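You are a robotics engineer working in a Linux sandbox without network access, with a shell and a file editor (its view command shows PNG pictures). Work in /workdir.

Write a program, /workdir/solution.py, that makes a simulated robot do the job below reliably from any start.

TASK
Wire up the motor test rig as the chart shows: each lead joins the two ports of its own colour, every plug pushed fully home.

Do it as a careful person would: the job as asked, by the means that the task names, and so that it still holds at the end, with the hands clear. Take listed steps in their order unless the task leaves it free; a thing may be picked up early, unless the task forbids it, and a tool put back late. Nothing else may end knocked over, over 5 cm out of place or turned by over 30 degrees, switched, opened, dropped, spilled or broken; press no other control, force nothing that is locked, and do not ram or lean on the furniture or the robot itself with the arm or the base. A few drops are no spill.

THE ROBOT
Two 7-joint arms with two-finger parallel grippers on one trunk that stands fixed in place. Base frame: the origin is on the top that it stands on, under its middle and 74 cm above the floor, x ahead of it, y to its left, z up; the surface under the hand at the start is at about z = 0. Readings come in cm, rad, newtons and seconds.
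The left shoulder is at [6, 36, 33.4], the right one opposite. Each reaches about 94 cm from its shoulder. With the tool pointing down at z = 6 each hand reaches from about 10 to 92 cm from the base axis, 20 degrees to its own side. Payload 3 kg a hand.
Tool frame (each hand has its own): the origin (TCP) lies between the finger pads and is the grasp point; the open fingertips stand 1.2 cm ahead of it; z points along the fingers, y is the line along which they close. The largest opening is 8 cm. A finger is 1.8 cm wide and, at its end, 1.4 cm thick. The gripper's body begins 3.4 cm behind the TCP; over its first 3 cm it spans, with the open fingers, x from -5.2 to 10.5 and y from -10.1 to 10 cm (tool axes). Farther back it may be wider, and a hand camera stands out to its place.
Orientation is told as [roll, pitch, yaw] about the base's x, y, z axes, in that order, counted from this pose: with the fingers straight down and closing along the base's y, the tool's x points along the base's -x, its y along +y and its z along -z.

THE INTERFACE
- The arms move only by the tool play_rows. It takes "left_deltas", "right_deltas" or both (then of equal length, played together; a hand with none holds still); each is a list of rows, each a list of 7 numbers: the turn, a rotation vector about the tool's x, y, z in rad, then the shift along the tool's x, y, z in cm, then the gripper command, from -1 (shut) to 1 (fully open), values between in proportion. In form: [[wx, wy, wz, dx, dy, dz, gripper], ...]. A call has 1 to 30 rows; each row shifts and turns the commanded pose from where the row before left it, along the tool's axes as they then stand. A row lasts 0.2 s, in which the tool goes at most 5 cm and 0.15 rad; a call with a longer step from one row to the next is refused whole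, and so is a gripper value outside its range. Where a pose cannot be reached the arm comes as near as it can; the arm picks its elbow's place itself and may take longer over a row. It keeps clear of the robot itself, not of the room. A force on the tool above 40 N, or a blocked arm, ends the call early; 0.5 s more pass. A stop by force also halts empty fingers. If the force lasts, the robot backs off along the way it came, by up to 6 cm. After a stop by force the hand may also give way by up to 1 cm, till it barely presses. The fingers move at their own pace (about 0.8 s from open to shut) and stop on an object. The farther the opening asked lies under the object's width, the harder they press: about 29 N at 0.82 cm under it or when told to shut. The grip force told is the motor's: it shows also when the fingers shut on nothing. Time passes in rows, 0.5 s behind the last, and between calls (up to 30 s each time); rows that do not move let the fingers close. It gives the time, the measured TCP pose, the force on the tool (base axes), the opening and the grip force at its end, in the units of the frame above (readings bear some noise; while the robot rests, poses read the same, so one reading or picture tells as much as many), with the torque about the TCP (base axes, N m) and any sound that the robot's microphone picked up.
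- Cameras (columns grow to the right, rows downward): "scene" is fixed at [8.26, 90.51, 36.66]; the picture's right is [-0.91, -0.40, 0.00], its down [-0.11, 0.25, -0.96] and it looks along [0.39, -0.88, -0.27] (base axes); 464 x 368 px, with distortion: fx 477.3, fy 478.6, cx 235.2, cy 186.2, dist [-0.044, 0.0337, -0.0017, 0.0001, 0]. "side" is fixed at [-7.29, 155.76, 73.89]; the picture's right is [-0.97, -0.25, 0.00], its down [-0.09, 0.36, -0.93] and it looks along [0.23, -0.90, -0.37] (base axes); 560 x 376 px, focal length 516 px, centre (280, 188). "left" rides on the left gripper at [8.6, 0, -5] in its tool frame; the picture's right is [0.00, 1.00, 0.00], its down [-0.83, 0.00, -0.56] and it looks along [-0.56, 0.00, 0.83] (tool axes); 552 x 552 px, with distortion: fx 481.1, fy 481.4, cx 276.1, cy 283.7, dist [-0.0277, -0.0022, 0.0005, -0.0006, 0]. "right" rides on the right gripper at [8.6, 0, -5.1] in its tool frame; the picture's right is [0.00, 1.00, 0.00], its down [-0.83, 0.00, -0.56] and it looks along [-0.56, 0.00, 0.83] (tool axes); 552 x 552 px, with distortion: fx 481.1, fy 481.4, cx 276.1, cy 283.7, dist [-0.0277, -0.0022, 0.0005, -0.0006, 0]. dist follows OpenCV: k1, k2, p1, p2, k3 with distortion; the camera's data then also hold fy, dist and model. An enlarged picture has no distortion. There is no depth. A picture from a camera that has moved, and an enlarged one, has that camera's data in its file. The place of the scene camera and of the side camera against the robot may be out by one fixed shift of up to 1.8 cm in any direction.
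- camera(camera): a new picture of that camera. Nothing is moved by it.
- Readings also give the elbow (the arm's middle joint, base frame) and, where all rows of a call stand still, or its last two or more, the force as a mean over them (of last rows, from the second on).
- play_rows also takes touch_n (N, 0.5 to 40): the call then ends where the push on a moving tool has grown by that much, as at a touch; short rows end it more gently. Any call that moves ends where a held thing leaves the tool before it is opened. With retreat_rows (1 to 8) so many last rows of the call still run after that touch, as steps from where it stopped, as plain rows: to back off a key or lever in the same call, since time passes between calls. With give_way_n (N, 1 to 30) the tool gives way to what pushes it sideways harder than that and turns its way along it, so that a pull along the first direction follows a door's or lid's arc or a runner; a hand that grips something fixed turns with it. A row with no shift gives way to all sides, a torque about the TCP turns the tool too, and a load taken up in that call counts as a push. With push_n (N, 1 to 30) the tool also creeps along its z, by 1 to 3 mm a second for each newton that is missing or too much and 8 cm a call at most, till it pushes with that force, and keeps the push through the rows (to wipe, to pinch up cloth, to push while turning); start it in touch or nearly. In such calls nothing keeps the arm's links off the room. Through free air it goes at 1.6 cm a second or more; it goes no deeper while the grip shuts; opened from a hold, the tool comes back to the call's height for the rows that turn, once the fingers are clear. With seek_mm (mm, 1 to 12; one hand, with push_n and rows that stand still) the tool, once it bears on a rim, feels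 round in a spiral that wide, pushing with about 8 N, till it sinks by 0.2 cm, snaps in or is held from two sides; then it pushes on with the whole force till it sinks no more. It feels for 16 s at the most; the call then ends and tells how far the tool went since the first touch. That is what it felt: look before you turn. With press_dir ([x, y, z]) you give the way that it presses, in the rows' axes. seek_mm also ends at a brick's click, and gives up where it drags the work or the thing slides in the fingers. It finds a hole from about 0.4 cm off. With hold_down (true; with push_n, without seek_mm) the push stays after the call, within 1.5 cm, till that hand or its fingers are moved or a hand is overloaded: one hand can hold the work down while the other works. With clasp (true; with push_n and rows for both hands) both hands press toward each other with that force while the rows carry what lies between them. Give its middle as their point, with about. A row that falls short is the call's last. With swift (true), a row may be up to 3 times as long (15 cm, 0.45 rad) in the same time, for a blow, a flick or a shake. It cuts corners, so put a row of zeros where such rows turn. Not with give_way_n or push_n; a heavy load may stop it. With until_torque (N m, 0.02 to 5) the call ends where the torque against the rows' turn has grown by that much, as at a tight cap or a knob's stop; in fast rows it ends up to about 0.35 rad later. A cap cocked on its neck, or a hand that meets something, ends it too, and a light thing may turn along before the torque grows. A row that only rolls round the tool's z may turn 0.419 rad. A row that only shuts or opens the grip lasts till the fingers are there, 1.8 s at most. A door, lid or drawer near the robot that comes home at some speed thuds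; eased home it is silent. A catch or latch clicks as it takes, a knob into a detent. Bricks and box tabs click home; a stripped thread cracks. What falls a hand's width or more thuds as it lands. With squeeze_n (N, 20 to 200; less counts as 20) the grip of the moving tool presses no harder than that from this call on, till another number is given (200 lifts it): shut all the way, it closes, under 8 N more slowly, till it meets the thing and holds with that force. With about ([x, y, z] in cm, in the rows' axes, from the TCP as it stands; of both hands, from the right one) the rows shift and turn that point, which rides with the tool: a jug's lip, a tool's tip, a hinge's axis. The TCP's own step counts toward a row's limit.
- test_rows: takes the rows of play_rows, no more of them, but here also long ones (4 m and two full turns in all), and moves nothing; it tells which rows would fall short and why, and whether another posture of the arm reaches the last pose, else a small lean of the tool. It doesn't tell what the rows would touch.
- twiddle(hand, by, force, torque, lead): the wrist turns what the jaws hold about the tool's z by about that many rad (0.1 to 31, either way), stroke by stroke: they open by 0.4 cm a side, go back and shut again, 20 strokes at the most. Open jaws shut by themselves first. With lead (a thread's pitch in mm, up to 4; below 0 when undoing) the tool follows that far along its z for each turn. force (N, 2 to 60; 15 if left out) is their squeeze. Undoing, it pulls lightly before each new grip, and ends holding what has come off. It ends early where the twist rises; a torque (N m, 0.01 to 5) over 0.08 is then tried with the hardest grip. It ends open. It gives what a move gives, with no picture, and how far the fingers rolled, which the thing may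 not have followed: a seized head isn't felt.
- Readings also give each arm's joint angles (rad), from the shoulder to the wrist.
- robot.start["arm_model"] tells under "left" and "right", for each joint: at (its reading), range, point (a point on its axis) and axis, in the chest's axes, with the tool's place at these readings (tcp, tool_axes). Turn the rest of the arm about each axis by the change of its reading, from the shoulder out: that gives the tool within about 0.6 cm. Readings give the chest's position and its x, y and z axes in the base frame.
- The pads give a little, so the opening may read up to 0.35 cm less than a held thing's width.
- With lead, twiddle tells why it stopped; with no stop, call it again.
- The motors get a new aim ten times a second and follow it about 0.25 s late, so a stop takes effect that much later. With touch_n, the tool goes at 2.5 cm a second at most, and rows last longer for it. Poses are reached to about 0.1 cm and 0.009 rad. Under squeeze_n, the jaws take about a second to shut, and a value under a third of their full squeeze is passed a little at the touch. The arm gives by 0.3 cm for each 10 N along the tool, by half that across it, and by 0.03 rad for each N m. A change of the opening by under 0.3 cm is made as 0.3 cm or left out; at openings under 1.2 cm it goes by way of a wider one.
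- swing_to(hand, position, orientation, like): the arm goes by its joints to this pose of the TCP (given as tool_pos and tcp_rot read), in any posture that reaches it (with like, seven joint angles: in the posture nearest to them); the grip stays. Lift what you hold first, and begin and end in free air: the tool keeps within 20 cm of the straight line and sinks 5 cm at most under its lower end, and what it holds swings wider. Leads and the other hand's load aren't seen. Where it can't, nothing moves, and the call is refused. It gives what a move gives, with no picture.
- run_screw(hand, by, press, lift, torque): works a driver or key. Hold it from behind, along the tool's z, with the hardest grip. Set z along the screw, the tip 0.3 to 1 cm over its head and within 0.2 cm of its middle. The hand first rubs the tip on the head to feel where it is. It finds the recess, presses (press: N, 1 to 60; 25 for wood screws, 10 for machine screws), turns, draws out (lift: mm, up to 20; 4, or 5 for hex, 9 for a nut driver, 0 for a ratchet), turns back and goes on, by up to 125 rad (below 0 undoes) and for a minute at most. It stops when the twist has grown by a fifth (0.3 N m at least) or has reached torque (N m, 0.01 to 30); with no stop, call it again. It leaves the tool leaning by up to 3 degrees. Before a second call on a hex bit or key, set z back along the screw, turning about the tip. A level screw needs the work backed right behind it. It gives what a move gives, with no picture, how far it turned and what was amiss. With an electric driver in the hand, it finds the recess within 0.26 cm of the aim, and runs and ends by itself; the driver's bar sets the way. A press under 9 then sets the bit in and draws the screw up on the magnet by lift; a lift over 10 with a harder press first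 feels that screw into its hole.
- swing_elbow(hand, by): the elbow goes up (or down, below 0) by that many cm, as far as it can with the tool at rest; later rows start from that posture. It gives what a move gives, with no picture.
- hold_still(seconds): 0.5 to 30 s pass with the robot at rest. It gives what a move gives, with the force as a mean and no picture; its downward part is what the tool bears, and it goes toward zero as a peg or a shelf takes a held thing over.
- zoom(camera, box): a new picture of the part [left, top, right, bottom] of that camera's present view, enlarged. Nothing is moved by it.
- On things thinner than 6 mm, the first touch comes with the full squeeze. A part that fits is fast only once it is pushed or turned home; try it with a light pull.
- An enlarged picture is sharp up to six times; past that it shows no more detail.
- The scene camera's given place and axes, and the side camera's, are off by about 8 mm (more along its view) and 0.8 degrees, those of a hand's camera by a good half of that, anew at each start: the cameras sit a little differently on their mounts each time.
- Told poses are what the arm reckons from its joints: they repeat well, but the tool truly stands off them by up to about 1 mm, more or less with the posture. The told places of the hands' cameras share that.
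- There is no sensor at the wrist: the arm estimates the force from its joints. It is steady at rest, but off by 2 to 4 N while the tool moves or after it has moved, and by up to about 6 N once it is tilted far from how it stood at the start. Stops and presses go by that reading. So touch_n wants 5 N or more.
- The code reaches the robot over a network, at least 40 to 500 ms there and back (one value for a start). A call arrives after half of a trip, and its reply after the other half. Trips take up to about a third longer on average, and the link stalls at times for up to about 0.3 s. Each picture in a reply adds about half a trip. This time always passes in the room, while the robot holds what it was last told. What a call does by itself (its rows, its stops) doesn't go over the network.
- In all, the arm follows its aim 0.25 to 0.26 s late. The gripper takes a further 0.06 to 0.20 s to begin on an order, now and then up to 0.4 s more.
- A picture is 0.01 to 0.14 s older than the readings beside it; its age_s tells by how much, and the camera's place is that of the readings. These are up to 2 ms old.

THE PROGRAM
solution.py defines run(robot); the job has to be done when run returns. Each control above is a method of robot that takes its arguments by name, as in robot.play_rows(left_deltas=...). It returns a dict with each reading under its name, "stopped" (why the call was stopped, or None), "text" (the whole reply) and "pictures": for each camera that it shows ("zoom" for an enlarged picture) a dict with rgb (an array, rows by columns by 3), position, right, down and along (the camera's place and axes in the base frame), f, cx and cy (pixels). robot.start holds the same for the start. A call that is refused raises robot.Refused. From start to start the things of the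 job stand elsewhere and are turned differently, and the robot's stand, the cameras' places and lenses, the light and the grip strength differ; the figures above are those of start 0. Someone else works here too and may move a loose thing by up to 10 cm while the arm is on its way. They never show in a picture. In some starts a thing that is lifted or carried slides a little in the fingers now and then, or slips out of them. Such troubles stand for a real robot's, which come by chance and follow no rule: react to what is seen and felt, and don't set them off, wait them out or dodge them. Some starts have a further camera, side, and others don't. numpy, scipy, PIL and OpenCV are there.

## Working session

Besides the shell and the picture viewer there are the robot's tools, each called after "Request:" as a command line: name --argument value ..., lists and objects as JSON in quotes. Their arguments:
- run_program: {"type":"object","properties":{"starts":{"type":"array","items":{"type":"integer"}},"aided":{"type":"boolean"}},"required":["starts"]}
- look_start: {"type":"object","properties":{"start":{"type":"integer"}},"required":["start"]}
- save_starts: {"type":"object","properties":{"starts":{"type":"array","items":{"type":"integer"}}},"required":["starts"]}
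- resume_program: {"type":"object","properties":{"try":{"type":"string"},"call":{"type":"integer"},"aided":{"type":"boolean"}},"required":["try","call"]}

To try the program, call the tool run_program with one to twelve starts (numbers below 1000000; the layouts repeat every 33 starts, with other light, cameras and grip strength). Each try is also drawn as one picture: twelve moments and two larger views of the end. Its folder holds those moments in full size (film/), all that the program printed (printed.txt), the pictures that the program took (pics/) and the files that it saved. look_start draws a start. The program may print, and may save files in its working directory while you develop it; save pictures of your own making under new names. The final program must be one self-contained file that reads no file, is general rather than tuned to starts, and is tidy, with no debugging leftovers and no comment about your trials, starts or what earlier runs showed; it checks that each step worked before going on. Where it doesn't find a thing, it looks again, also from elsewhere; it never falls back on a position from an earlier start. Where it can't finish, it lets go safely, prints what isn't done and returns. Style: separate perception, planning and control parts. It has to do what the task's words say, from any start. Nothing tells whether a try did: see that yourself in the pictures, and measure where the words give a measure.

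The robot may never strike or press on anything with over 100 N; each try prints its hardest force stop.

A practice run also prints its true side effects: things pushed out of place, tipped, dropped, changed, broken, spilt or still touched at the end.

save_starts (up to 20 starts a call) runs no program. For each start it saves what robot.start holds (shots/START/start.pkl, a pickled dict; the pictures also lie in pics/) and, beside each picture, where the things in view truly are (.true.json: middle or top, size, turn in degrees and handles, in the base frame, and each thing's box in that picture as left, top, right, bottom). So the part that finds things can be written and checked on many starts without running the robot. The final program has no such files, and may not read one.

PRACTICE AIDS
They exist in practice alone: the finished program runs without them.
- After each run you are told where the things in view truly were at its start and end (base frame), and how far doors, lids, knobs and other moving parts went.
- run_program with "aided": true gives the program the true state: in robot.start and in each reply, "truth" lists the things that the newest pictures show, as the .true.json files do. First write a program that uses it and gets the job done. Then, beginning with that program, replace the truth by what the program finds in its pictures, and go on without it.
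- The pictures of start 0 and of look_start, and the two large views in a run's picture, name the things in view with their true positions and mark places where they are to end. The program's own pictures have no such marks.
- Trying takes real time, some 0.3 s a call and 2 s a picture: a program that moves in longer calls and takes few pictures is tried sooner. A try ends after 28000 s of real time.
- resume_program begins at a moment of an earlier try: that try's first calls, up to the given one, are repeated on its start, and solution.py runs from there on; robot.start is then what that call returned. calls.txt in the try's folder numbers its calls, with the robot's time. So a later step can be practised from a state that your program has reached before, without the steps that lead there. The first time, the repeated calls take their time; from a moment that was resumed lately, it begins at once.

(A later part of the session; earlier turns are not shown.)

```bash
cd /workdir && cat src/g_plans.py
```

```text
CAMERA = make_pose((8.6, 0, -5), np.column_stack([(0, 1, 0), unit((-0.83, 0, -0.56)), unit((-0.56, 0, 0.83))]))
STRAIGHT_DOWN = 34 * DEG        # the tool's pitch at which its camera looks straight down
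FINGERTIP, PAD = 1.2, 1.8
HOVER = 5.0
PICK_OPENING, PINCH_OPENING, TAKE_OPENING, RELEASE_OPENING = 2.0, 3.2, 4.0, 1.7
ROLLS = np.arange(-180, 180, 15) * DEG
GRIP_DEPTHS = (1.3, 0.72, 0.4)
FRONT_GRIP = 0.7                # how much of a plug's body lies between the pads that pick it up

# How far out from the port and how high over its seat the hand goes to lay the free plug down.
LAYING_WAY = ((21, 18), (17, 14), (9, 8), (0, HOVER))
BEARINGS = np.array([flat(angle) for angle in np.arange(0, 360, 10) * DEG])

# An errand brings a plug to a port. Either the lead's other plug is home at the anchor, or layings has
# the cost of laying it down at each bearing from the port. curls has the cost of each bearing for the cable.
Errand = namedtuple("Errand", "shape port anchor_port anchor layings curls")
Pick = namedtuple("Pick", "cost hand way pose hover")
Insertion = namedtuple("Insertion", "cost roll pose hover")
Meeting = namedtuple("Meeting", "cost giving roll hover curl")


def cheapest(costs, count):
    """The indices of the lowest finite costs."""
    order = np.argsort(costs)[:count]
    return order[np.isfinite(costs[order])]


def viewing_pose(target, distance, yaw, pitch):
    pose = tool_pose((0, 0, 0), yaw, pitch)
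    camera = pose @ CAMERA
    return shifted(pose, target - distance * camera[:3, 2] - camera[:3, 3])


def rest_pose(side):
    return tool_pose((37, side * 37, 44), -side * 90 * DEG)


def slanted_poses(side, random, count=50000):
    """Random turns of a tool that points down and toward the other arm."""
    angles = random.uniform((0, 110 * DEG, -np.pi), (np.pi, 165 * DEG, np.pi), (count, 3)) * (-side, 1, 1)
    poses = np.tile(np.eye(4), (count, 1, 1))
    poses[:, :3, :3] = Rotation.from_euler("ZYZ", angles).as_matrix()
    return poses


def inline_hold(shape, depth):
    """A plug that points along the fingers, which reach so deep over its body."""
    return make_pose((0, 0, FINGERTIP + shape.shoulder - depth))


def hand_links(hold, grip):
    """For each roll, where the taker is in the giver's frame as a plug passes from the hold to the grip,
    and the gap between the hands."""
    links = hold @ np.array([turn("z", roll) for roll in ROLLS]) @ inverse(grip)
    giver, taker = hand_balls(PICK_OPENING), hand_balls(TAKE_OPENING)
    return links, ball_gap(giver[None, :, :3], giver[:, 3], apply(links, taker[:, :3]), taker[:, 3], False)


def seated_pose(rig, port, shape):
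    """A plug that is home in the port, its blade along the rig's y."""
    return rig @ make_pose(PORT_PLACES[port] - shape.pin * UP, np.array([(0, 1, 0), (1, 0, 0), (0, 0, -1)]))


def bearing_of(directions):
    """The index of the bearing that is nearest to each direction."""
    return (directions @ BEARINGS.T).argmax(-1)


def turning_cost(anchor):
    """The cost of each rad that an arm turns with a lead in its hand."""
    return 0.2 if anchor is None else 0.6


def laying_costs(layings, curl):
    """The cost of each bearing for the free plug if the cable tends to this side."""
    return layings + 4 * np.arccos(np.clip(BEARINGS @ unit(curl * (1, 1, 0)), -1, 1)) ** 2


class SlotSearch:
    """Where to try next for a slot that should take a blade at the mouth's pose, but may lie a little off."""

    def __init__(self, mouth):
        self.mouth = mouth
        steps = np.arange(-0.48, 0.49, 0.04)
        self.offsets = np.array(list(itertools.product(steps, steps, np.arange(-15, 16, 3) * DEG)))
        self.chances = (1 + ((self.offsets / (0.12, 0.12, 4 * DEG)) ** 2).sum(1) / 5) ** -4

    def best(self):
        x, y, twist = self.offsets[self.chances.argmax()]
        return self.mouth @ make_pose((x, y, 0)) @ turn("z", twist)

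    def rule_out(self, plug):
        for pose in (plug, self.best()):
            tried = inverse(self.mouth) @ pose
            misses = (self.offsets - (*tried[:2, 3], np.arctan2(tried[1, 0], tried[0, 0]))) / (0.09, 0.08, 7 * DEG)
            self.chances *= 1 - (0.9 if pose is plug else 0.3) * np.exp(-(misses ** 2).sum(1) ** 2)


class Planner(Router):
    """Chooses grasps, meetings of the hands, and ways to the ports."""

    def __init__(self, start, room, floor):
        super().__init__(start, room)
        self.floor = floor
        self.mishaps = np.zeros((0, 3))
        self.laid = np.zeros((len(PORTS), len(BEARINGS)))       # the cost of laying a lead as it was laid before
        self.slants = {hand: slanted_poses(arm.side, self.random) for hand, arm in self.arms.items()}
        self.rests = {hand: arm.postures(rest_pose(arm.side)[None])[0][0] for hand, arm in self.arms.items()}

    def note_mishap(self, place):
        self.mishaps = np.vstack([self.mishaps, place])

    def note_laying(self, port, out):
        self.laid[port] += 3 * np.maximum(BEARINGS @ out, 0) ** 8

    @contextlib.contextmanager
    def venture(self, place):
        """Note the place if what is done there fails."""
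        try:
            yield
        except Trouble:
            self.note_mishap(place)
            raise

    def dislike(self, places):
        """The cost of trying again where a step has failed."""
        gaps = length((places[..., None, :] - self.mishaps)[..., :2])
        return 3 * np.maximum(1 - gaps / 4, 0).sum(-1)

    def approaches(self, hand, poses, opening, back=0.0, near=None, pull=0.15):
        """For each pose: the posture there, the posture drawn back from it, and their cost."""
        arm = self.arms[hand]
        joints, cost = arm.postures(poses, near, pull)
        hover, reached = arm.follow(joints, backed(poses, back))
        room = np.minimum(self.room_clearance(hand, joints, opening, False), self.room_clearance(hand, hover, opening))
        cost = cost + arm.strain(hover) + 0.3 * np.maximum(2 - room, 0)
        return joints, hover, np.where(reached & (room > 0.3), cost, np.inf)

    def clear_of_partner(self, hand, joints, opening, partner=None):
        partner = self.rests[other(hand)] if partner is None else partner
        return self.arm_clearance(hand, joints, opening, partner[None], 8) > 2.5

    def follows(self, hand, joints, poses):
        """The postures in which the arm passes through the poses, as far as it freely can."""
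        arm, postures = self.arms[hand], [joints]
        for pose in poses:
            joints, reached = arm.follow(postures[-1][None], pose)
            if not reached[0] or arm.margins(joints).min() < min(0.2, arm.margins(postures[0]).min() - 0.02):
                break
            postures.append(joints[0])
        postures = np.array(postures)
        free = (self.room_clearance(hand, postures, 1, False) > 0.3) & self.clear_of_partner(hand, postures, 1)
        return postures[1:][np.cumprod(free[1:]) > 0]

    def lift(self, hand, joints, pose, load, toward=np.zeros(3)):
        """Where to lift a plug to from the pose: the share of the wanted way that the arm can go,
        the tool's pose there, and its posture."""
        end = apply(pose @ load.hold, (0, 0, -load.shape.end))
        if load.anchor is None:
            way = toward + max(Load.HANG + 0.5 - end[2], 0) * UP
        else:
            way = 3 * unit(load.anchor - end) * (1, 1, 0) + max(9 - end[2], 0) * UP
        best, first = (0, pose, joints), shifted(pose, min(way[2], 3) * UP)
        for aside in [np.zeros(3)] + [r * length(way) * flat(a * DEG) for r in (0.2, 0.4) for a in range(0, 360, 45)]:
            poses = [first, *straight(first, shifted(pose, way + aside), 2.5)]
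            postures = self.follows(hand, joints, poses)
            share = len(postures) / len(poses) - 0.01 * length(aside)
            if share > best[0]:
                best = (share, poses[len(postures) - 1], postures[-1])
            if len(postures) == len(poses):
                break
        return best

    def finger_clearance(self, poses, opening):
        balls = finger_balls(opening)
        return (self.room.distance(apply(poses, balls[:, :3])) - balls[:, 3]).min(-1)

    # --- picking up --------------------------------------------------------------------------------

    def lowered(self, pose, opening, bite, play):
        """The tool over a thing at the pose's place, with the fingertips at least a bite past it and
        some play left to the room; or None."""
        poses = np.array([backed(pose, FINGERTIP - past) for past in np.arange(0.6, bite, -0.04)])
        free = self.finger_clearance(poses, opening) > play
        return poses[free.argmax()] if free.any() else None

    def front_grasp(self, shape, plug, flip, lean, play=0.1):
        """The tool's pose that has the pads on the plug's front end. It is square to the plug but for
        the lean, which is over 0 toward the cable."""
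        pitch = -np.cos(flip) * (lean + np.arcsin(plug[2, 2]))
        place = apply(plug, (0, 0, -shape.pin - FRONT_GRIP / 2))
        pose = tool_pose(place, np.arctan2(plug[1, 2], plug[0, 2]) + flip, pitch)
        return self.lowered(pose @ make_pose((-np.cos(flip) * (PAD - FRONT_GRIP) / 2, 0, 0)), PICK_OPENING, 0.19, play)

    def clutter(self, tools, opening):
        """The cost of what lies under the open fingers: cables give way, but plugs do not."""
        strip = grid((-1, opening / 2 + 0.05), (1.01, opening / 2 + 1.5), 0.2, FINGERTIP).reshape(-1, 3)
        points = apply(tools, np.vstack([strip, strip * (1, -1, 1)]))
        leads, plugs = (self.floor.sample(points, cover).mean(-1) for cover in self.floor.cover())
        return 20 * leads + 80 * plugs

    def reachable(self, grasps, opening):
        """Picks from (cost, way, pose) of grasps, the best first. Places of repeated failures are left out."""
        poses = np.array([pose for *_, pose in grasps]).reshape(-1, 4, 4)
        dislikes = self.dislike(poses[:, :3, 3])
        fit = (dislikes < 4.5) & (self.hand_clearance(self.room.distance, poses, opening) > 0)
        costs = np.where(fit, dislikes + self.clutter(poses, opening), np.inf)
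        grasps = ranked((cost + more, way, pose) for (cost, way, pose), more in zip(grasps, costs))[:60]
        picks = []
        for hand in HANDS if grasps else ():
            joints, hover, strain = self.approaches(hand, np.array([pose for *_, pose in grasps]), opening, HOVER)
            strain[~self.clear_of_partner(hand, joints, opening)] = np.inf
            picks += [Pick(cost + more, hand, way, pose, posture)
                      for (cost, way, pose), posture, more in zip(grasps, hover, strain)]
        return ranked(picks)

    def picks(self, shape, plug):
        """The grasps by the plug's front end that leave room for the other hand, the best first."""
        grasps = []
        for way in itertools.product((0, np.pi), np.arange(-12, 19, 6) * DEG):
            pose = self.front_grasp(shape, plug, *way)
            if pose is not None:
                gaps = hand_links(inverse(pose) @ plug, inline_hold(shape, GRIP_DEPTHS[0]))[1]
                if gaps.max() > 0.7:
                    grasps.append((3 * abs(way[1]) + np.mean(gaps < 0.8), way, pose))
        return self.reachable(grasps, PICK_OPENING)

    def pinches(self, colour):
        """The grasps anywhere on a lead, the best first. Jaws that come in askew turn it as they shut."""
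        grasps = []
        for place, yaw in self.floor.strands(colour):
            place = place + self.room.floor_height(place) * UP
            for flip, skew in itertools.product((0, np.pi), np.arange(-45, 46, 15) * DEG):
                pose = self.lowered(tool_pose(place, yaw + flip + skew), PINCH_OPENING, 0.1, 0.02)
                if pose is not None:
                    grasps.append((2 * abs(skew) + 0.2 * max(8 - self.room.distance(place + 9 * UP), 0), None, pose))
        return self.reachable(grasps, PINCH_OPENING)

    def useful_picks(self, errand, plug, curl):
        """The grasps from which the plug can be brought to its port, the best first."""
        picks, tried = [], set()
        takers = {hand: self.takers_grip(other(hand), errand) for hand in HANDS}
        for pick in self.picks(errand.shape, plug):
            if (pick.hand, pick.way[0]) not in tried and takers[pick.hand]:
                tried.add((pick.hand, pick.way[0]))
                load = Load(errand.shape, inverse(pick.pose) @ plug, errand.anchor, curl @ pick.pose[:3, :3])
                share, _, joints = self.lift(pick.hand, pick.hover, pick.pose, load)
                for meeting in self.meetings(pick.hand, joints, load, errand, *takers[pick.hand], tries=30)[:1]:
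                    picks.append(pick._replace(cost=pick.cost + 6 * (1 - share) + meeting.cost))
        return ranked(picks)

    # --- plugging in -------------------------------------------------------------------------------

    def errand(self, shape, port, anchor_port):
        """The cable should keep off the open ports, and tend to where the lead's other plug is to be."""
        place, anchor = self.room.port(port), None if anchor_port is None else self.room.port(anchor_port)
        roots = np.array([place] if anchor is None else [place, (place + anchor) / 2])
        cables = (roots[:, None, None] + np.arange(2, 8)[:, None, None] * BEARINGS).reshape(-1, len(BEARINGS), 3)
        curls = sum(np.maximum(1 - length((cables - self.room.port(index))[..., :2]).min(0) / 3, 0)
                    for index in range(len(PORTS)) if index != port and index not in self.room.seated)
        if anchor is not None:
            return Errand(shape, port, anchor_port, anchor, None, curls + np.maximum(BEARINGS @ unit(place - anchor), 0))
        layings = self.layings(shape, port)
        curls = curls + np.array([laying_costs(layings, curl).min() for curl in BEARINGS])
        return Errand(shape, port, None, None, layings, curls)

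    def insertions(self, hand, errand, hold, rolls, near=None, curl=None, play=-0.15):
        """The ways to push a held plug home that leave the fingers so much play, the best first."""
        seat = seated_pose(self.room.rig, errand.port, errand.shape)
        poses = np.array([seat @ turn("z", roll) @ inverse(hold) for roll in rolls])
        fingers = self.finger_clearance(poses, RELEASE_OPENING)
        rolls, poses, fingers = (np.array(column)[fingers > play] for column in (rolls, poses, fingers))
        if not len(poses):
            return []
        joints, hover, cost = self.approaches(hand, poses, RELEASE_OPENING, HOVER, near, turning_cost(errand.anchor))
        cost[~self.clear_of_partner(hand, joints, RELEASE_OPENING)] = np.inf
        cost += np.maximum(0.5 - fingers, 0) + 20 * np.maximum(0.1 - fingers, 0)
        if curl is not None:
            cost += errand.curls[bearing_of(poses[:, :3, :3] @ curl)]
        return ranked(map(Insertion, cost, rolls, poses, hover))

    def takers_grip(self, hand, errand):
        """The deepest grip that leaves the hand a fair choice of ways to bring the plug home, and those ways."""
        options = []
        for shallowness, depth in enumerate(GRIP_DEPTHS):
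            grip = inline_hold(errand.shape, depth)
            insertions = self.insertions(hand, errand, grip, ROLLS, play=0.2)
            if insertions:
                options.append((shallowness ** 2 - np.sqrt(len(insertions)), grip, insertions))
        return ranked(options)[0][1:] if options else None

    def entries(self, errand, load, tool, favoured):
        """Ways to bring a plug over its port, each as shifts from the tool's pose at the seat, the best first.

        A plug that comes straight down on a cable traps it; one that comes in from the side pushes it away."""
        shape, mouth = errand.shape, self.room.port(errand.port) + 2 * UP
        last = (shape.pin + 0.4) * UP
        options = [(-4 if load.anchor is None and self.room.loop_distance(mouth) > 1 else -1, 0 * UP, [last])]
        for side in BEARINGS[::3]:
            for rise in (0, 0.6, 1.5):
                poses = np.array([shifted(tool, last + rise * UP + far * side) for far in np.arange(0.5, 3.6, 0.5)])
                plug = self.room.distance(shape.points(poses @ load.hold, 0, shape.pin + 0.3, shape.shoulder - 0.5))
                if ((plug > (0.35, 0.7, 0.7)).all()
                        and (self.hand_clearance(self.room.distance, poses, 2 * shape.radius) > 0.2).all()):
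                    cost = rise - 1.5 - side @ favoured - 0.4 * min(self.room.loop_distance(mouth + 3.5 * side), 2)
                    low = last + rise * UP
                    options.append((cost, side, [3.5 * side + HOVER * UP, 3.5 * side + low, low, last]))
                    break
        while options:
            (_, tried, shifts), *rest = ranked(options)
            options = [(cost + 3 * max(side @ tried, 0) ** 2, side, more) for cost, side, more in rest]
            yield shifts

    def standing_grasps(self, shape, port, cable):
        """(cost, hand, grip, insertion) of the ways to take a plug in its port, the best first."""
        errand, options = Errand(shape, port, *[None] * 4), []
        for hand in HANDS:
            grip, insertions = self.takers_grip(hand, errand) or (None, ())
            options += [(way.cost + 4 * abs(way.pose[:3, 1] @ cable), hand, grip, way) for way in insertions]
        return ranked(options)

    # --- handing over ------------------------------------------------------------------------------

    def meetings(self, giver, joints, load, errand, grip, insertions, tries=80):
        """The ways to pass a plug on from the giver in this posture, the best first.

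        The taker comes along the plug from behind, with the cable hanging out between its fingers."""
        taker, pull = other(giver), turning_cost(load.anchor)
        now = self.arms[giver].poses(joints[None])[0]
        cost, gives, takes, rolls, cables = self.meeting_poses(giver, load, grip, (now @ load.hold)[:3, 3])
        outlets = np.sign(np.sum(takes[:, :3, 0] * cables, 1))
        curls = ((gives[:, :3, :3] @ load.curl)[:, None] @ takes[:, :3, :3])[:, 0]
        curls = unit(curls + 0.4 * outlets[:, None] * (1, 0, 0))
        onward = np.array([np.where(np.abs(np.sin(rolls - way.roll)) * load.shape.keyed < 0.01, way.cost, np.inf)
                           + errand.curls[bearing_of(curls @ way.pose[:3, :3].T)]
                           + pull * angle_between(takes, way.pose) for way in insertions])
        cost += 0.5 * (outlets > 0)
        guess = cost + onward.min(0) + pull * angle_between(gives, now)
        best = cheapest(guess, 20 * tries)
        for poses, opening in ((gives[best], PICK_OPENING), (takes[best], TAKE_OPENING)):
            room = self.hand_clearance(self.room.distance, poses, opening)
            loops = self.hand_clearance(self.room.loop_distance, poses, opening)
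            for column in (cost, guess):
                column[best] += np.where(room > 0.5, 0.3 * np.maximum(2 - room, 0) + 0.25 * np.maximum(-loops, 0), np.inf)
        best = best[cheapest(guess[best] + self.random.uniform(0, 1, len(best)), tries)]
        if not len(best):
            return []
        ways = [insertions[i] for i in onward[:, best].argmin(0)]
        giving, _, giving_cost = self.approaches(giver, gives[best], PICK_OPENING, HOVER, joints, pull)
        taking, hover, taking_cost = self.approaches(taker, takes[best], TAKE_OPENING, HOVER,
                                                     np.array([way.hover for way in ways]), pull)
        cost = cost[best] + giving_cost + taking_cost + [
            way.cost + errand.curls[bearing_of(way.pose[:3, :3] @ curl)] for way, curl in zip(ways, curls[best])]
        cost[self.arm_clearance(taker, taking, TAKE_OPENING, giving, PICK_OPENING, False) < 0.3] = np.inf
        return ranked(map(Meeting, cost, giving, rolls[best], hover, curls[best]))

    def meeting_poses(self, giver, load, grip, near):
        """Random meetings in which the hands form a V: their cost, the giver's and the taker's poses,
        the taker's roll about the plug, and which way the cable hangs."""
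        side = self.arms[giver].side
        links, gaps = hand_links(load.hold, grip)
        choice = self.random.choice(np.flatnonzero(gaps >= min(gaps.max(), 0.8)), len(self.slants[giver]))
        gives = self.slants[giver]
        pointing = (gives[:, :3, :3] @ links[choice, :3, 2:3])[..., 0]
        fit = (pointing[:, 2] < -0.3) & (side * pointing[:, 1] > -0.1) & (gaps[choice] > 0.4)
        gives, choice = gives[fit], choice[fit]
        plugs = gives @ load.hold
        cost, ends, cables = self.meeting_places(load, plugs[:, :3, 2], near)
        gives = shifted(gives, ends - apply(plugs, (0, 0, -load.shape.end)))
        takes = gives @ links[choice]
        askew = np.abs(np.sum(unit(np.cross(plugs[:, :3, 2], cables)) * takes[:, :3, 0], 1))
        cost += 2 * askew + side * (gives[:, 1, 2] - takes[:, 1, 2]) + 0.6 * np.maximum(2 - gaps[choice], 0)
        fit = np.isfinite(cost) & (askew < 0.6)
        return cost[fit], gives[fit], takes[fit], ROLLS[choice[fit]], cables[fit]

    def meeting_places(self, load, axes, near):
        """Random places for the ends of plugs that point along the axes: their cost, the places,
        and which way the cable hangs."""
        if load.anchor is None:
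            ends = self.random.uniform((18, -28, Load.HANG), (42, 28, Load.HANG + 4), axes.shape)
            cables = np.tile(-UP, (len(axes), 1))
            cost = 0.4 * np.maximum(7 - self.room.rig_distance(ends * (1, 1, 0)), 0)
        else:
            ends = load.anchor + self.random.uniform((-14, -14, 6), (14, 14, 17), axes.shape)
            cables = unit(unit(load.anchor + 3 * UP - ends) - 0.5 * UP)
            span = length(ends - 2 * axes - load.anchor - 5 * UP)
            cost = np.where(span < 14, 0.15 * np.abs(span - 11), np.inf)
        return cost + 0.08 * length(ends - near) + 1.5 * np.maximum(np.sum(axes * cables, 1) - 0.5, 0), ends, cables

    # --- laying the free end down ------------------------------------------------------------------

    def awkwardness(self, colour, places, yaws):
        """How hard a plug would be to take that lay at each place and pointed along its yaw."""
        heights = self.room.floor_height(places)
        tools = np.array([tool_pose(place + 1.5 * flat(yaw) + (height + 1.9) * UP, yaw)
                          for place, yaw, height in zip(places, yaws, heights)])
        rooms = [self.hand_clearance(self.room.distance, tools @ turn("z", flip), PICK_OPENING) for flip in (0, np.pi)]
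        return (8 * (np.max(rooms, 0) < 0.3) + 1 * (np.min(rooms, 0) < 0.3) + 2 * heights + self.dislike(places)
                + 6 * self.floor.sample(places, self.floor.crowding(colour))
                + 0.5 * np.maximum(2 - self.room.loop_distance(places + 3 * UP), 0))

    def layings(self, shape, port):
        """For each bearing from the port, the cost of laying the lead's free plug down there.
        The plug comes to rest some way off that bearing, so the neighbouring ones count too."""
        foot, yaws = self.room.port(port) * (1, 1, 0), np.arctan2(BEARINGS[:, 1], BEARINGS[:, 0])
        costs = np.mean([self.awkwardness(shape.colour, foot + far * BEARINGS, yaws) for far in (9, 11, 13, 15)], 0)
        weights = np.maximum(BEARINGS @ BEARINGS.T - np.cos(45 * DEG), 0)
        track = foot + np.arange(10, 25)[:, None, None] * BEARINGS
        costs = weights @ costs / weights.sum(1) + 2 * self.floor.sample(track, self.floor.crowding(shape.colour)).mean(0)
        return np.where(self.room.distance(track + 1.5 * UP).min(0) > 0.9, costs + self.laid[port], np.inf)

    def lay_downs(self, hand, errand, insertions, curl):
        """Ways to the port that draw the lead's free plug over a bare patch till it lies there, the best
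        first. Each is its first posture, its poses, and the insertion that it leads to."""
        options = []
        for way in insertions:
            costs = laying_costs(errand.layings, way.pose[:3, :3] @ curl)
            options += [(way.cost + cost - costs.min(), out, way) for cost, out in zip(costs, BEARINGS)]
        for _, out, way in ranked(options)[:60]:
            for lean in np.array((0, 20, 40)) * DEG:
                poses = [shifted(tilted(way.pose, np.cross(out, UP) * lean * far / 21), far * out + z * UP)
                         for far, z in LAYING_WAY]
                backward = np.concatenate([straight(b, a, 4) for a, b in zip(poses, poses[1:])][::-1])
                postures = self.follows(hand, way.hover, backward)
                if len(postures) == len(backward):
                    yield postures[-1], poses, way
                    break

    def bare_patches(self, colour, near):
        """Where a loose lead may be laid: the cost, the place of its held part, and the way it is drawn there."""
        places, yaws = grid((8, -36), (48, 37), 2, 0), np.arange(0, 360, 45) * DEG
        costs = np.mean([self.awkwardness(colour, places.reshape(-1, 3), np.full(places[..., 0].size, yaw))
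                         for yaw in yaws[::2]], 0).reshape(places.shape[:2])
        costs = np.float32(costs + 0.3 * np.maximum(18 - places[..., 0], 0))
        patches = []
        for place, yaw in itertools.product(places[1:-1:2, 1:-1:2].reshape(-1, 3), yaws):
            strip = place + apply(turn("z", yaw), grid((-18, -4), (4.1, 4.1), 2, 0).reshape(-1, 3))
            cells = (strip - places[0, 0])[:, 1::-1] / 2
            if (cells >= 0).all() and (cells <= np.array(costs.shape[::-1]) - 1).all():
                patches.append((lookup(costs, cells).mean() + 0.06 * length(place - near), place, flat(yaw)))
        return ranked(patches)

    def set_downs(self, hand, joints, load):
        """Ways to put a held lead on the table, the best first: each its first posture and its poses."""
        if load.anchor is None:
            patches = self.bare_patches(load.shape.colour, self.arms[hand].poses(joints[None])[0, :3, 3])
            run, drop = 16, Load.HANG
        else:
            port = length(self.room.port(slice(None)) - load.anchor).argmin()
            patches = ranked(zip(self.layings(load.shape, port), load.anchor * (1, 1, 0) + 13 * BEARINGS, BEARINGS))
            run, drop = 3, 7
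        lowest = np.vstack([(0, 0, FINGERTIP), apply(load.hold, (0, 0, 0))])[:, 2].max()
        for _, place, out in patches[:12]:
            height = self.room.floor_height(place) + lowest + 0.7
            poses = np.array([tool_pose(place + height * UP, yaw) for yaw in np.arange(0, 360, 30) * DEG])
            low, _, cost = self.approaches(hand, poses, 6, HOVER, joints, turning_cost(load.anchor))
            cost -= 2 * (poses @ load.hold)[:, :3, 2] @ out
            for _, posture, pose in ranked(zip(cost, low, poses))[:3]:
                way = [shifted(pose, drop * UP - run * out), shifted(pose, 2 * UP - out), pose]
                backward = np.concatenate([straight(way[2], way[1], 4), straight(way[1], way[0], 4)])
                postures = self.follows(hand, posture, backward)
                if len(postures) == len(backward):
                    yield postures[-1], way
                    break
```

```bash
cd /workdir && cat src/a_geometry.py src/b_things.py src/h1_hands.py src/h2_eyes.py
```

```text
import contextlib
import itertools
from collections import namedtuple

import cv2
import numpy as np
from scipy.optimize import least_squares
from scipy.spatial.transform import Rotation

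# =============================================================================
# Geometry (cm, rad; a pose is a 4 x 4 matrix, and most helpers take stacks)
# =============================================================================

DEG = np.pi / 180
UP = np.array([0.0, 0.0, 1.0])
TOOL_DOWN = np.diag([-1.0, 1.0, -1.0])
HANDS = ("left", "right")


class Trouble(Exception):
    """A step did not work out; the job decides how to go on."""


class NoGrasp(Trouble):
    """A lead lies so that no plug of it can be taken."""


def other(hand):
    return "left" if hand == "right" else "right"


def ranked(options):
    """The options that will do, the cheapest first."""
    return sorted((option for option in options if np.isfinite(option[0])), key=lambda option: option[0])


def unit(v):
    v = np.asarray(v, float)
    return v / np.maximum(np.linalg.norm(v, axis=-1, keepdims=True), 1e-9)


def length(v):
    return np.linalg.norm(v, axis=-1)


def flat(angle):
    """The level unit vector at this angle from the base's x."""
    return np.array([np.cos(angle), np.sin(angle), 0.0])


def make_pose(position=(0, 0, 0), axes=np.eye(3)):
    pose = np.eye(4)
    pose[:3, :3], pose[:3, 3] = axes, position
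    return pose


def small_pose(values):
    return make_pose(values[:3], Rotation.from_rotvec(values[3:]).as_matrix())


def turn(axis, angle):
    return make_pose(axes=Rotation.from_euler(axis, angle).as_matrix())


def tool_pose(position, yaw, pitch=0.0, roll=0.0):
    """Yaw 0 has the hand's camera toward the robot; pitch over 0 lifts the camera."""
    return make_pose(position, Rotation.from_euler("xyz", [roll, pitch, yaw]).as_matrix() @ TOOL_DOWN)


def shifted(pose, by):
    pose = np.array(pose)
    pose[..., :3, 3] += by
    return pose


def tilted(pose, spin):
    """The pose turned where it stands, by a rotation vector in the base frame."""
    return make_pose(pose[:3, 3], Rotation.from_rotvec(spin).as_matrix() @ pose[:3, :3])


def backed(pose, by):
    """The pose drawn back along its own z."""
    return shifted(pose, -by * pose[..., :3, 2])


def apply(pose, points):
    return np.asarray(points, float) @ np.swapaxes(pose[..., :3, :3], -1, -2) + (
        pose[..., None, :3, 3] if np.ndim(points) > 1 else pose[..., :3, 3])


def inverse(pose):
    return np.linalg.inv(pose)


def angle_between(a, b):
    return np.arccos(np.clip(((a[..., :3, :3] * b[..., :3, :3]).sum((-1, -2)) - 1) / 2, -1, 1))


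def straight(a, b, step, turn_step=0.1):
    """Poses from a (left out) to b, on a line and about one axis."""
    spin = Rotation.from_matrix(b[:3, :3] @ a[:3, :3].T).as_rotvec()
    shift = b[:3, 3] - a[:3, 3]
    count = int(np.ceil(max(length(shift) / step, length(spin) / turn_step, 1e-3)))
    return np.array([make_pose(a[:3, 3] + s * shift, Rotation.from_rotvec(s * spin).as_matrix() @ a[:3, :3])
                     for s in np.arange(1, count + 1) / count])


def box_distance(points, low, high):
    """Signed distance from points to an axis-parallel box."""
    outside = np.maximum(np.subtract(low, points), np.subtract(points, high))
    return length(np.maximum(outside, 0)) + np.minimum(outside.max(-1), 0)
# =============================================================================
# The things of the job
# =============================================================================

CABLE_LENGTH = 22.0
DISC_RADIUS = 1.07
BLADE_WIDTH, BLADE_THICKNESS = 0.8, 0.25
COLOURS = ("white", "orange", "blue", "yellow", "black", "red")

# The ports' usual colours and their places on the rig, whose origin lies on the table.
PORTS = [("blue", (2.82, -5.94, 2.65)), ("yellow", (0, -5.94, 2.65)), ("orange", (-2.82, -5.94, 2.65)),
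         ("blue", (2.82, 0, 2.65)), ("yellow", (0, 0, 2.65)), ("orange", (-2.82, 0, 2.65)),
         ("black", (2.11, 6.65, 2.65)), ("red", (-1.52, 6.65, 2.65)), ("white", (-4.84, 3.33, 2.65)),
         ("white", (-10.37, 3.02, 2.15)), ("red", (-8.57, 12.88, 2.96)), ("black", (-8.57, 15.29, 2.96))]
PORT_PLACES = np.array([place for _, place in PORTS])

# Low and high corners of the rig's parts.
RIG_PLATE = ((-12.7, -12.2, 0), (5.2, 17.8, 0.5))
RIG_PARTS = [((-4.2, -7.2, 0), (4.2, -4.7, 2.65)),      # motor terminals
             ((-3.0, -11.4, 0), (4.1, -7.2, 4.1)),      # motor
             ((-4.4, -11.9, 0), (-2.7, -7.2, 4.5)),     # motor mount
             ((-4.3, -1.2, 0), (4.2, 7.9, 2.65)),       # controller
             ((-5.9, 1.5, 0), (-4.2, 5.1, 2.65)),       # its signal socket
             ((-2.4, 1.5, 0), (3.8, 5.2, 3.25)),        # its heat sink
             ((-11.6, 1.8, 0), (-8.9, 6.1, 2.15)),      # receiver
             ((-10.4, 11.6, 0), (3.9, 16.7, 3.1))]      # battery

CHART_WIDTH, CHART_HEIGHT, CHART_DEPTH, CHART_LEAN = 42.0, 26.5, 19.5, 25 * DEG


class PlugShape:
    """A plug's measures back from its tip. Its frame lies at the tip, with z along the pin
    and x along the wide side of a flat blade."""

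    def __init__(self, colour):
        self.colour, self.keyed = colour, colour == "white"
        self.pin_colour = "black" if self.keyed else "brass"
        self.pin, self.radius = (0.92, 0.6) if self.keyed else (1.38, 0.55)
        self.pin_radius = 0.125 if self.keyed else 0.2
        self.shoulder = self.pin + 2.47
        self.middle = (self.pin + self.shoulder) / 2
        self.neck = self.shoulder + 0.43
        self.end = self.neck + 0.43

    @staticmethod
    def points(poses, *behind):
        return apply(poses, [(0, 0, -s) for s in behind])

    def centre(self, poses):
        return apply(poses, (0, 0, -self.middle))

    def nudge(self, values):
        """A shift along the plug's x, y and z, and a turn about x, y and maybe z through the body's middle."""
        middle = make_pose((0, 0, -self.middle))
        return middle @ small_pose(np.r_[values, 0][:6]) @ inverse(middle)
# =============================================================================
# Control
# =============================================================================

class Hands:
    """The robot's calls, with its latest readings and the hands' commanded openings."""

    def __init__(self, robot):
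        self.robot = robot
        self.reading = robot.start
        self.opening = {hand: 8.0 for hand in HANDS}
        self.pops = 0           # how often a plug was heard to come out

    def call(self, tool, **arguments):
        self.reading = getattr(self.robot, tool)(**arguments)
        self.pops += self.heard("pop")

    def pose(self, hand):
        roll, pitch, yaw = self.reading[hand + "_tcp_rot"]
        return tool_pose(self.reading[hand + "_tool_pos"], yaw, pitch, roll)

    def joints(self, hand):
        return np.array(self.reading[hand + "_joint angles"])

    def width(self, hand):
        return self.reading[hand + "_grip_width"]

    def state(self):
        return {hand: (self.joints(hand), self.width(hand)) for hand in HANDS}

    def heard(self, sound):
        return any(line.startswith("heard") and sound in line for line in self.reading["text"].splitlines())

    def play(self, hand, poses, **options):
        """Lead the tool through the poses; tells why it was stopped, if it was."""
        steps = inverse(np.concatenate([self.pose(hand)[None], poses[:-1]])) @ poses
        rows = np.column_stack([Rotation.from_matrix(steps[:, :3, :3]).as_rotvec(), steps[:, :3, 3],
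                                np.full(len(steps), self.opening[hand] / 4 - 1)])
        rows[:, :6] = rows[:, :6].round(6)
        for first in range(0, len(rows), 30):
            self.call("play_rows", **{hand + "_deltas": rows[first:first + 30].tolist()}, **options)
            if self.reading["stopped"]:
                break
        return self.reading["stopped"]

    def slide(self, hand, goal, step=2.5):
        self.trace(hand, [goal], step)

    def trace(self, hand, corners, step):
        """Go straight from corner to corner; the last has to be reached."""
        legs = [straight(a, b, step) for a, b in zip([self.pose(hand), *corners], corners)]
        stopped, goal = self.play(hand, np.concatenate(legs)), corners[-1]
        if stopped or length((self.pose(hand) - goal)[:3, 3]) > 0.6 or angle_between(self.pose(hand), goal) > 0.06:
            raise Trouble(f"the {hand} hand did not get there ({stopped or 'out of reach'})")

    def shift(self, hand, by, step=2.5):
        self.slide(hand, shifted(self.pose(hand), by), step)

    def stand(self, hand, rows=1, **options):
        return self.play(hand, np.array([self.pose(hand)] * rows), **options)

    def fingers(self, hand, opening):
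        if opening != self.opening[hand] or abs(opening - self.width(hand)) > 0.3:
            self.opening[hand] = opening
            self.stand(hand)

    def press(self, hand, force, **options):
        """Push straight down till the force is reached; tells whether a plug snapped in."""
        self.stand(hand, 2, push_n=force, press_dir=(-self.pose(hand)[2, :3]).tolist(), **options)
        return self.heard("snap")

    def touch(self, hand, goal):
        """Go slowly toward the goal till the hand meets something."""
        self.play(hand, straight(self.pose(hand), goal, 0.08), touch_n=7)

    def rock(self, hand, force, spin, pivot):
        """Keep pushing while the tool turns about a point in its frame; tells whether a plug snapped in."""
        grip = self.opening[hand] / 4 - 1
        rows = [[*(spin / 5).tolist(), 0, 0, 0, grip]] * 5 + [[0, 0, 0, 0, 0, 0, grip]] * 3
        self.call("play_rows", **{hand + "_deltas": rows}, push_n=force, about=pivot.tolist())
        return self.heard("snap")

    def swing(self, hand, arm, joints):
        """Go to the posture by the joints; where the robot declines that, lead the tool along the same way."""
        poses = arm.poses(joint_line(self.joints(hand), joints))
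        try:
            self.call("swing_to", hand=hand, position=poses[-1, :3, 3].tolist(), like=joints.tolist(),
                      orientation=Rotation.from_matrix(poses[-1, :3, :3] @ TOOL_DOWN).as_euler("xyz").tolist())
        except self.robot.Refused:
            self.trace(hand, poses[1:], 3)
        if self.reading["stopped"]:
            raise Trouble(f"the {hand} arm was stopped ({self.reading['stopped']})")

    def picture(self, hand):
        return self.robot.camera(camera=hand)["pictures"][hand]

    def enlarged(self, hand, box):
        return self.robot.zoom(camera=hand, box=[int(round(v)) for v in box])["pictures"]["zoom"]
class Eyes:
    """The hands' cameras, with what is known of their mounts and colours."""

    def __init__(self, hands, arms):
        self.hands, self.arms = hands, arms
        self.lenses = {hand: View(hands.reading["pictures"][hand]) for hand in HANDS}
        self.fittings = {hand: inverse(hands.pose(hand)) @ self.lenses[hand].told for hand in HANDS}
        self.mounts = {hand: np.eye(4) for hand in HANDS}
        self.palettes = dict.fromkeys(HANDS)

    def robot_balls(self, hand):
        """The hand's fingers and the other arm, which its camera may see."""
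        partner, fingers = other(hand), finger_balls(self.hands.width(hand))
        centres, radii = self.arms[partner].balls(self.hands.joints(partner)[None], self.hands.width(partner))
        return np.vstack([centres[0], apply(self.hands.pose(hand), fingers[:, :3])]), np.r_[radii, fingers[:, 3]]

    def view(self, hand):
        return View(self.hands.picture(hand), self.mounts[hand], self.robot_balls(hand), self.palettes[hand])

    def close_view(self, hand, point, size):
        """An enlarged picture of a region `size` wide around the point."""
        lens = self.lenses[hand]
        lens.pose = self.hands.pose(hand) @ self.fittings[hand] @ self.mounts[hand]
        bounds = np.array(lens.image.shape[1::-1])
        half = np.clip(lens.scale(point) * size / 2, bounds[0] / 12, bounds.min() / 2)
        middle = np.clip(lens.project(point), half, bounds - half)
        picture = self.hands.enlarged(hand, np.r_[middle - half, middle + half])
        return View(picture, self.mounts[hand], self.robot_balls(hand), self.palettes[hand])

    def grip_view(self, hand, holder, point, size):
        """A close view of what the holder has in its fingers; the point and the view are in that tool's frame."""
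        tool = self.hands.pose(holder)
        view = self.close_view(hand, apply(tool, point), size)
        view.pose = inverse(tool) @ view.pose
        return view
```

```bash
cd /workdir && cat src/f_room.py src/e_arm.py
```

```text
class Room:
    """What stands around the hands. Distances have each thing's safety margin taken off."""

    def __init__(self):
        self.rig = None
        self.chart = None
        self.seated = {}        # the ports that hold a plug: the direction in which its cable leaves
        self.loops = []         # the pairs of ports that a lead joins

    def chart_distance(self, points):
        if self.chart is None:
            x, side, z = points[..., 0] - 45, -np.inf, points[..., 2]
        else:
            x, y, z = np.moveaxis(apply(inverse(self.chart), points), -1, 0)
            side = np.abs(y) - CHART_WIDTH / 2
        face = z * np.sin(CHART_LEAN) - x * np.cos(CHART_LEAN)
        outside = np.stack(np.broadcast_arrays(face, side, z - CHART_HEIGHT), -1)
        return length(np.maximum(outside, 0)) + np.minimum(outside.max(-1), 0) - 1.0

    def rig_distance(self, points):
        if self.rig is None:
            return points[..., 2] - 6
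        local = apply(inverse(self.rig), points)
        distances = [box_distance(local, *box) for box in [RIG_PLATE] + RIG_PARTS]
        distances += [box_distance(local, port, port + 3.0 * UP) - 0.6 for port in PORT_PLACES[list(self.seated)]]
        return np.min(distances, 0)

    def port(self, index):
        return apply(self.rig, PORT_PLACES[index])

    def loop_distance(self, points):
        """The distance from where the plugged leads may stand; they yield, but are best kept away from."""
        distances = [np.full(points.shape[:-1], 99.0)]
        for ports in self.loops:
            corners = np.array([self.port(port) + far * self.seated[port] for port in ports for far in (0, 6)])
            distances.append(box_distance(points, corners.min(0), corners.max(0) + 5 * UP) - 2)
        return np.min(distances, 0)

    @staticmethod
    def fixed_distance(points):
        """The table, the robot's stand and the bounds of the work space."""
        x, y, z = np.moveaxis(points, -1, 0)
        mirrored = np.stack([x, np.abs(y), z], -1)
        return np.min([z, y + 53, 74 - x,
                       box_distance(points, (-20, -2, 0), (2, 2, 12)) - 3.8,
                       box_distance(points, (-30, 0, 0), (-3, 0, 100)) - 6.5,
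                       box_distance(mirrored, (-5, 36, 0), (6, 36, 8)) - 10.5,
                       box_distance(mirrored, (6, 36, 0), (6, 36, 30)) - 10.1,
                       length(mirrored - (6, 36, 33)) - 14.0,
                       box_distance(points, (14, 41, 0), (80, 80, 3.5)),
                       box_distance(points, (14, 52, 0), (80, 80, 14)),
                       box_distance(points, (47, 41, 0), (80, 80, 27))], 0)

    def distance(self, points):
        return np.min([self.fixed_distance(points), self.chart_distance(points), self.rig_distance(points)], 0)

    def floor_height(self, points):
        """The height of the table or of the rig's plate under the points."""
        return RIG_PLATE[1][2] * (box_distance(apply(inverse(self.rig), points) * (1, 1, 0), *RIG_PLATE) < 0.02)

    def in_sight(self, points, eye):
        """Whether nothing stands on the points or between them and the eye."""
        rays = unit(eye - points)
        return np.min([self.distance(points + d * rays) for d in np.arange(0, 5, 0.7)], 0) > -0.1


class Load:
    """A plug in a hand. Its lead either hangs free or ends in a port, the anchor."""

    HANG = 25.0
    TETHER = CABLE_LENGTH - 4.5

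    def __init__(self, shape, hold, anchor=None, curl=np.zeros(3)):
        self.shape, self.hold, self.anchor = shape, hold, anchor
        self.curl = curl        # the side to which the cable tends, in the tool's axes

    def leeway(self, room, poses):
        """How far the hand may still go before the plug strikes, the cable pulls, or its free end catches."""
        tip, end = np.moveaxis(self.shape.points(poses @ self.hold, 0, self.shape.end), 1, 0)
        rows = [room.distance(tip) - 2, room.loop_distance(tip)]
        if self.anchor is not None:
            return rows + [self.TETHER - length(end - self.anchor - 3.3 * UP)]
        foot = end - 21 * UP
        return rows + [end[:, 2] - self.HANG,
                       np.min([room.rig_distance(foot), room.loop_distance(foot), room.chart_distance(foot)], 0) - 3]


class Router:
    """Checks postures against the room and the other arm, and finds ways between them."""

    ROOMY = 1.5

    def __init__(self, start, room):
        self.arms = {hand: Arm(start, hand) for hand in HANDS}
        self.room = room
        self.random = np.random.default_rng(0)

    def room_clearance(self, hand, joints, opening, fingers=True):
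        centres, radii = self.arms[hand].balls(joints, opening)
        return (self.room.distance(centres) - radii)[:, 0 if fingers else FINGER_BALLS:-1].min(1)

    @staticmethod
    def hand_clearance(distance, poses, opening):
        balls = hand_balls(opening)
        return (distance(apply(poses, balls[:, :3])) - balls[:, 3]).min(-1)

    def arm_clearance(self, hand, joints, opening, partner_joints, partner_opening, fingers=True):
        return ball_gap(*self.arms[hand].balls(joints, opening),
                        *self.arms[other(hand)].balls(partner_joints, partner_opening), fingers)

    def route(self, hand, state, goal, load=None):
        """Postures on a free way from the arm's state to the goal posture, or None.

        state gives each hand's (joints, opening)."""
        arm = self.arms[hand]
        (start, opening), (partner, partner_opening) = state[hand], state[other(hand)]

        def measures(joints):
            poses, points, _ = arm.frames(joints)
            return np.array([self.room_clearance(hand, joints, opening) - self.ROOMY,
                             self.arm_clearance(hand, joints, opening, partner[None], partner_opening) - 2.5,
                             10 * (arm.margins(joints).min(1) - 0.12),
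                             points[:, 3, 1] * arm.side - 12,
                             self.hand_clearance(self.room.loop_distance, poses, opening),
                             *(load.leeway(self.room, poses) if load else ())])

        floor = np.minimum(measures(np.array([start, goal])).min(1) - 0.15, 0)

        def faults(joints, spare=0.0):
            return length(np.maximum(floor[:, None] + spare - measures(joints), 0).T)

        ways = [joint_line(start, goal)]
        while faults(ways[-1][::4]).any() or faults(ways[-1]).any():
            if len(ways) == 40:
                ways.sort(key=lambda way: faults(way[::3]).sum())
                eased = (way for trial in ways[:4] if (way := self.eased(trial, faults)) is not None)
                return next((self.corners(arm, way, faults) for way in eased), None)
            ways.append(self.trial_way(arm, start, goal, min(len(ways) / 20, 1.0)))
        return self.corners(arm, ways[-1], faults)

    @staticmethod
    def eased(way, faults):
        """The way bent, step by step, till it has no faults; or None."""
        share = np.linspace(0, 1, len(way))
        spare = np.tile(1.2 * np.sqrt(share * (1 - share)), 8)
        for round_ in range(30):
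            probes = way + 0.01 * np.eye(8, 7, -1)[:, None]
            levels = faults(probes.reshape(-1, 7), spare).reshape(8, -1)
            slopes = (levels[1:] - levels[0]).T / 0.01
            moves = -slopes * (levels[0] / ((slopes ** 2).sum(1) + 9))[:, None]
            blend = np.exp(-((share[:, None] - share) / (0.1 + 0.1 * (round_ % 2))) ** 2) * (levels[0] + 0.01)
            moves = blend @ moves / blend.sum(1, keepdims=True) * np.minimum(8 * share * (1 - share), 1)[:, None]
            way = way + moves / max(1, np.abs(moves).max() / 0.15)
            way[1:-1] = (way[:-2] + 6 * way[1:-1] + way[2:]) / 8
            run = np.r_[0, np.cumsum(length(np.diff(way, axis=0)))]
            way = np.column_stack([np.interp(share * run[-1], run, joint) for joint in way.T])
            if not faults(way).any():
                return way
        return None

    def trial_way(self, arm, start, goal, spread):
        """A way on which the tool keeps to a straight line but for a random bulge."""
        joints = joint_line(start, goal)
        share = np.linspace(0, 1, len(joints))[:, None]
        bulge = np.sin(np.pi * share) ** self.random.uniform(0.6, 1)
        ends = arm.poses(np.array([start, goal]))[:, :3, 3]
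        detour = self.random.normal((-3, 3 * arm.side, 5), 7) * spread * self.random.uniform()
        places = ends[0] + share * (ends[1] - ends[0]) + bulge * detour
        inner = (joints + bulge * self.random.normal(0, 0.5 * spread, 7))[1:-1]
        for _ in range(4):
            goals = arm.poses(inner)
            goals[:, :3, 3] = places[1:-1]
            inner = arm.step(inner, goals, turning=0.15)[0]
        return np.vstack([start, inner, goal])

    @staticmethod
    def corners(arm, way, faults):
        """As few postures of the way as keep each swing between them short and free."""
        corners, at = [], 0
        while at < len(way) - 1:
            to = len(way) - 1
            while to > at + 1:
                if np.abs(way[to] - way[at]).max() < 1.3:
                    line = joint_line(way[at], way[to])
                    heights = arm.poses(line)[:, 2, 3]
                    if heights.min() > min(heights[0], heights[-1]) - 3 and not faults(line).any():
                        break
                to = at + max(1, (to - at) * 4 // 5)
            corners.append(way[to])
            at = to
        return corners


def joint_line(start, goal):
    return np.linspace(start, goal, int(np.clip(np.abs(goal - start).max() / 0.04, 12, 70)))


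# =============================================================================
# Planning: the arms, the room, and ways through it
# =============================================================================

def finger_balls(opening):
    """The fingers as balls (x, y, z, radius) in the tool frame."""
    y = opening / 2
    return np.array([ball for s in (-1, 1) for ball in (
        *[(x, s * (y + d), 0.85, 0.36) for x in (-0.56, 0.56) for d in (0.35, 1.05)],
        (0, s * (y + 0.8), -0.3, 0.95), (0, s * (y + 1.3), -2.2, 1.3))])


FINGER_BALLS = len(finger_balls(0))
PALM_BALLS = np.array([*[(x, y, -4.2, 0.8) for x in (-1.25, 1.25) for y in np.linspace(-9.4, 9.4, 11)],
                       *[(0, y, -7.2, 3.1) for y in np.linspace(-7.2, 7.2, 7)],
                       *[(x, y, -9.0, 1.0) for x in (-1.6, 1.6) for y in (-9.3, 9.3)],
                       *[(-4.4, y, z, 0.85) for y in (-1.2, 1.2) for z in (-6.3, -8.5)],
                       (9.0, 0, -5.7, 1.8), (7.0, 0, -7.6, 0.8), (5.5, 0, -9.0, 0.8),
                       (0, 6.5, -13.5, 2.8), (0, 0, -13.0, 4.8), (0, 0, -18.0, 5.0), (0, 0, -23.5, 5.5)])


def hand_balls(opening):
    return np.vstack([finger_balls(opening), PALM_BALLS])


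def ball_gap(centres, radii, other_centres, other_radii, fingers=True):
    """The least gap between the balls of two hands or arms, with or without that between their fingers."""
    squares = ((centres ** 2).sum(-1)[:, :, None] + (other_centres ** 2).sum(-1)[:, None]
               - 2 * centres @ other_centres.swapaxes(1, 2))
    gaps = np.sqrt(np.maximum(squares, 0)) - radii[:, None] - other_radii
    if not fingers:
        gaps[:, :FINGER_BALLS, :FINGER_BALLS] = np.inf
    return gaps.min((1, 2))


class Arm:
    """Kinematics of one arm, for many postures at once."""

    def __init__(self, start, hand):
        model = start["arm_model"][hand]
        chest = make_pose(start["chest position"], np.array(start["chest axes"]).T)
        self.side = 1 if hand == "left" else -1
        self.at = np.array(model["at"])
        self.points = apply(chest, model["point"])
        self.axes = unit(np.array(model["axis"]) @ chest[:3, :3].T)
        self.tool = chest @ make_pose(model["tcp"], Rotation.from_matrix(np.array(model["tool_axes"]).T).as_matrix())
        self.low, self.high = np.array(model["range"]).T
        self.skew = np.array([np.cross(np.eye(3), axis) for axis in self.axes])

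    def frames(self, joints):
        """The tool's poses, and a point on each joint's axis with that axis."""
        change = (joints - self.at)[..., None, None]
        turns = np.eye(3) + np.sin(change) * self.skew + (1 - np.cos(change)) * (self.skew @ self.skew)
        axes, shift = np.tile(np.eye(3), (len(joints), 1, 1)), np.zeros((len(joints), 3))
        points, lines = [], []
        for i in range(7):
            points.append(axes @ self.points[i] + shift)
            lines.append(axes @ self.axes[i])
            axes = axes @ turns[:, i]
            shift = points[-1] - axes @ self.points[i]
        poses = np.tile(np.eye(4), (len(joints), 1, 1))
        poses[:, :3, :3], poses[:, :3, 3] = axes @ self.tool[:3, :3], axes @ self.tool[:3, 3] + shift
        return poses, np.stack(points, 1), np.stack(lines, 1)

    def poses(self, joints):
        return self.frames(joints)[0]

    def margins(self, joints):
        return np.minimum(joints - self.low, self.high - joints)

    def step(self, joints, goals, ease=0.0, damping=1e-4, turning=1.0):
        """One least-squares step toward the goals; ease moves the elbow toward a restful posture."""
        poses, points, lines = self.frames(joints)
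        jacobian = np.concatenate([np.cross(lines, poses[:, None, :3, 3] - points) / 100, turning * lines], 2)
        spin = Rotation.from_matrix(goals[..., :3, :3] @ poses[:, :3, :3].transpose(0, 2, 1)).as_rotvec()
        error = np.concatenate([(goals[..., :3, 3] - poses[:, :3, 3]) / 100, turning * spin], 1)
        wish = np.maximum(0.55 - (joints - self.low), 0) - np.maximum(0.55 - (self.high - joints), 0)
        wish[:, 2] -= 0.12 * joints[:, 2]
        elbow = points[:, 3]
        outward = self.side * np.cross(lines[:, :3], elbow[:, None] - points[:, :3])[..., 1]
        wish[:, :3] += 0.003 * outward * (np.clip(self.side * elbow[:, 1:2], 20, 36) - self.side * elbow[:, 1:2])
        wish *= ease
        need = error - (wish[:, None] @ jacobian)[:, 0]
        gram = jacobian.transpose(0, 2, 1) @ jacobian + damping * np.eye(6)
        move = wish + (jacobian @ np.linalg.solve(gram, need[..., None]))[..., 0]
        return joints + move / np.maximum(1, np.abs(move).max(1, keepdims=True) / 0.6), length(error)

    def follow(self, joints, goals):
        """The postures that the arm takes by itself on a short way to the goals."""
        for _ in range(4):
            joints, error = self.step(joints, goals)
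        return joints, error < 3e-3

    def strain(self, joints):
        """How awkward postures are; infinite where they will not do."""
        margins = self.margins(joints)
        elbow = self.frames(joints)[1][:, 3]
        cost = (np.maximum(1 - margins / 0.5, 0) ** 2).sum(1) + 0.2 * joints[:, 2] ** 2
        fit = (margins > [0.2, 0.2, 0.2, 0.07, 0.25, 0.27, 0.27]).all(1)
        return np.where(fit & (elbow[:, 2] > 42) & (np.abs(elbow[:, 1] * self.side - 26) < 13), cost, np.inf)

    def postures(self, goals, near=None, pull=0.15):
        """The best posture for each goal, and its cost: its strain, and pull for each rad away from near."""
        seeds = np.array([[0.5, 0.2, 0, 2.3, a, 0.8, b] for a in (-1.6, 0, 1.6) for b in (-2.8, -0.8, 1.2)])
        joints, targets = np.tile(seeds, (len(goals), 1)), np.repeat(goals, len(seeds), 0)
        for i in range(26):
            joints, error = self.step(joints, targets, ease=0.7 * (i < 22), damping=2e-3 if i < 18 else 1e-4)
            joints = np.clip(joints, self.low, self.high)
        cost = np.where(error < 2e-3, self.strain(joints), np.inf).reshape(len(goals), -1)
        joints = joints.reshape(len(goals), -1, 7)
        if near is not None:
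            cost = cost + pull * length(joints - near[..., None, :])
        return joints[np.arange(len(goals)), cost.argmin(1)], cost.min(1)

    def balls(self, joints, opening):
        """Centres and radii of balls that fill the arm, the hand first."""
        poses, points, lines = self.frames(joints)
        hand = hand_balls(opening)
        shoulder, upper, elbow, wrist = (points[:, i] for i in (0, 2, 3, 4))
        along, across = -self.side * lines[:, 4], lines[:, 5]
        links = [(wrist, 5.5), (wrist + 8 * across, 5.5), (wrist - 9 * along + 8 * across, 4.0),
                 (wrist - 17 * along + 6 * across, 4.5), (wrist - 25 * along + across, 6.0),
                 (wrist - 33 * along, 6.5), (elbow - 5 * lines[:, 3], 6.5), (elbow + 5 * lines[:, 3], 6.5),
                 (0.25 * shoulder + 0.75 * upper, 7.0)]
        centres = np.concatenate([apply(poses, hand[:, :3]), np.stack([c for c, _ in links], 1)], 1)
        return centres, np.r_[hand[:, 3], [r for _, r in links]]
```

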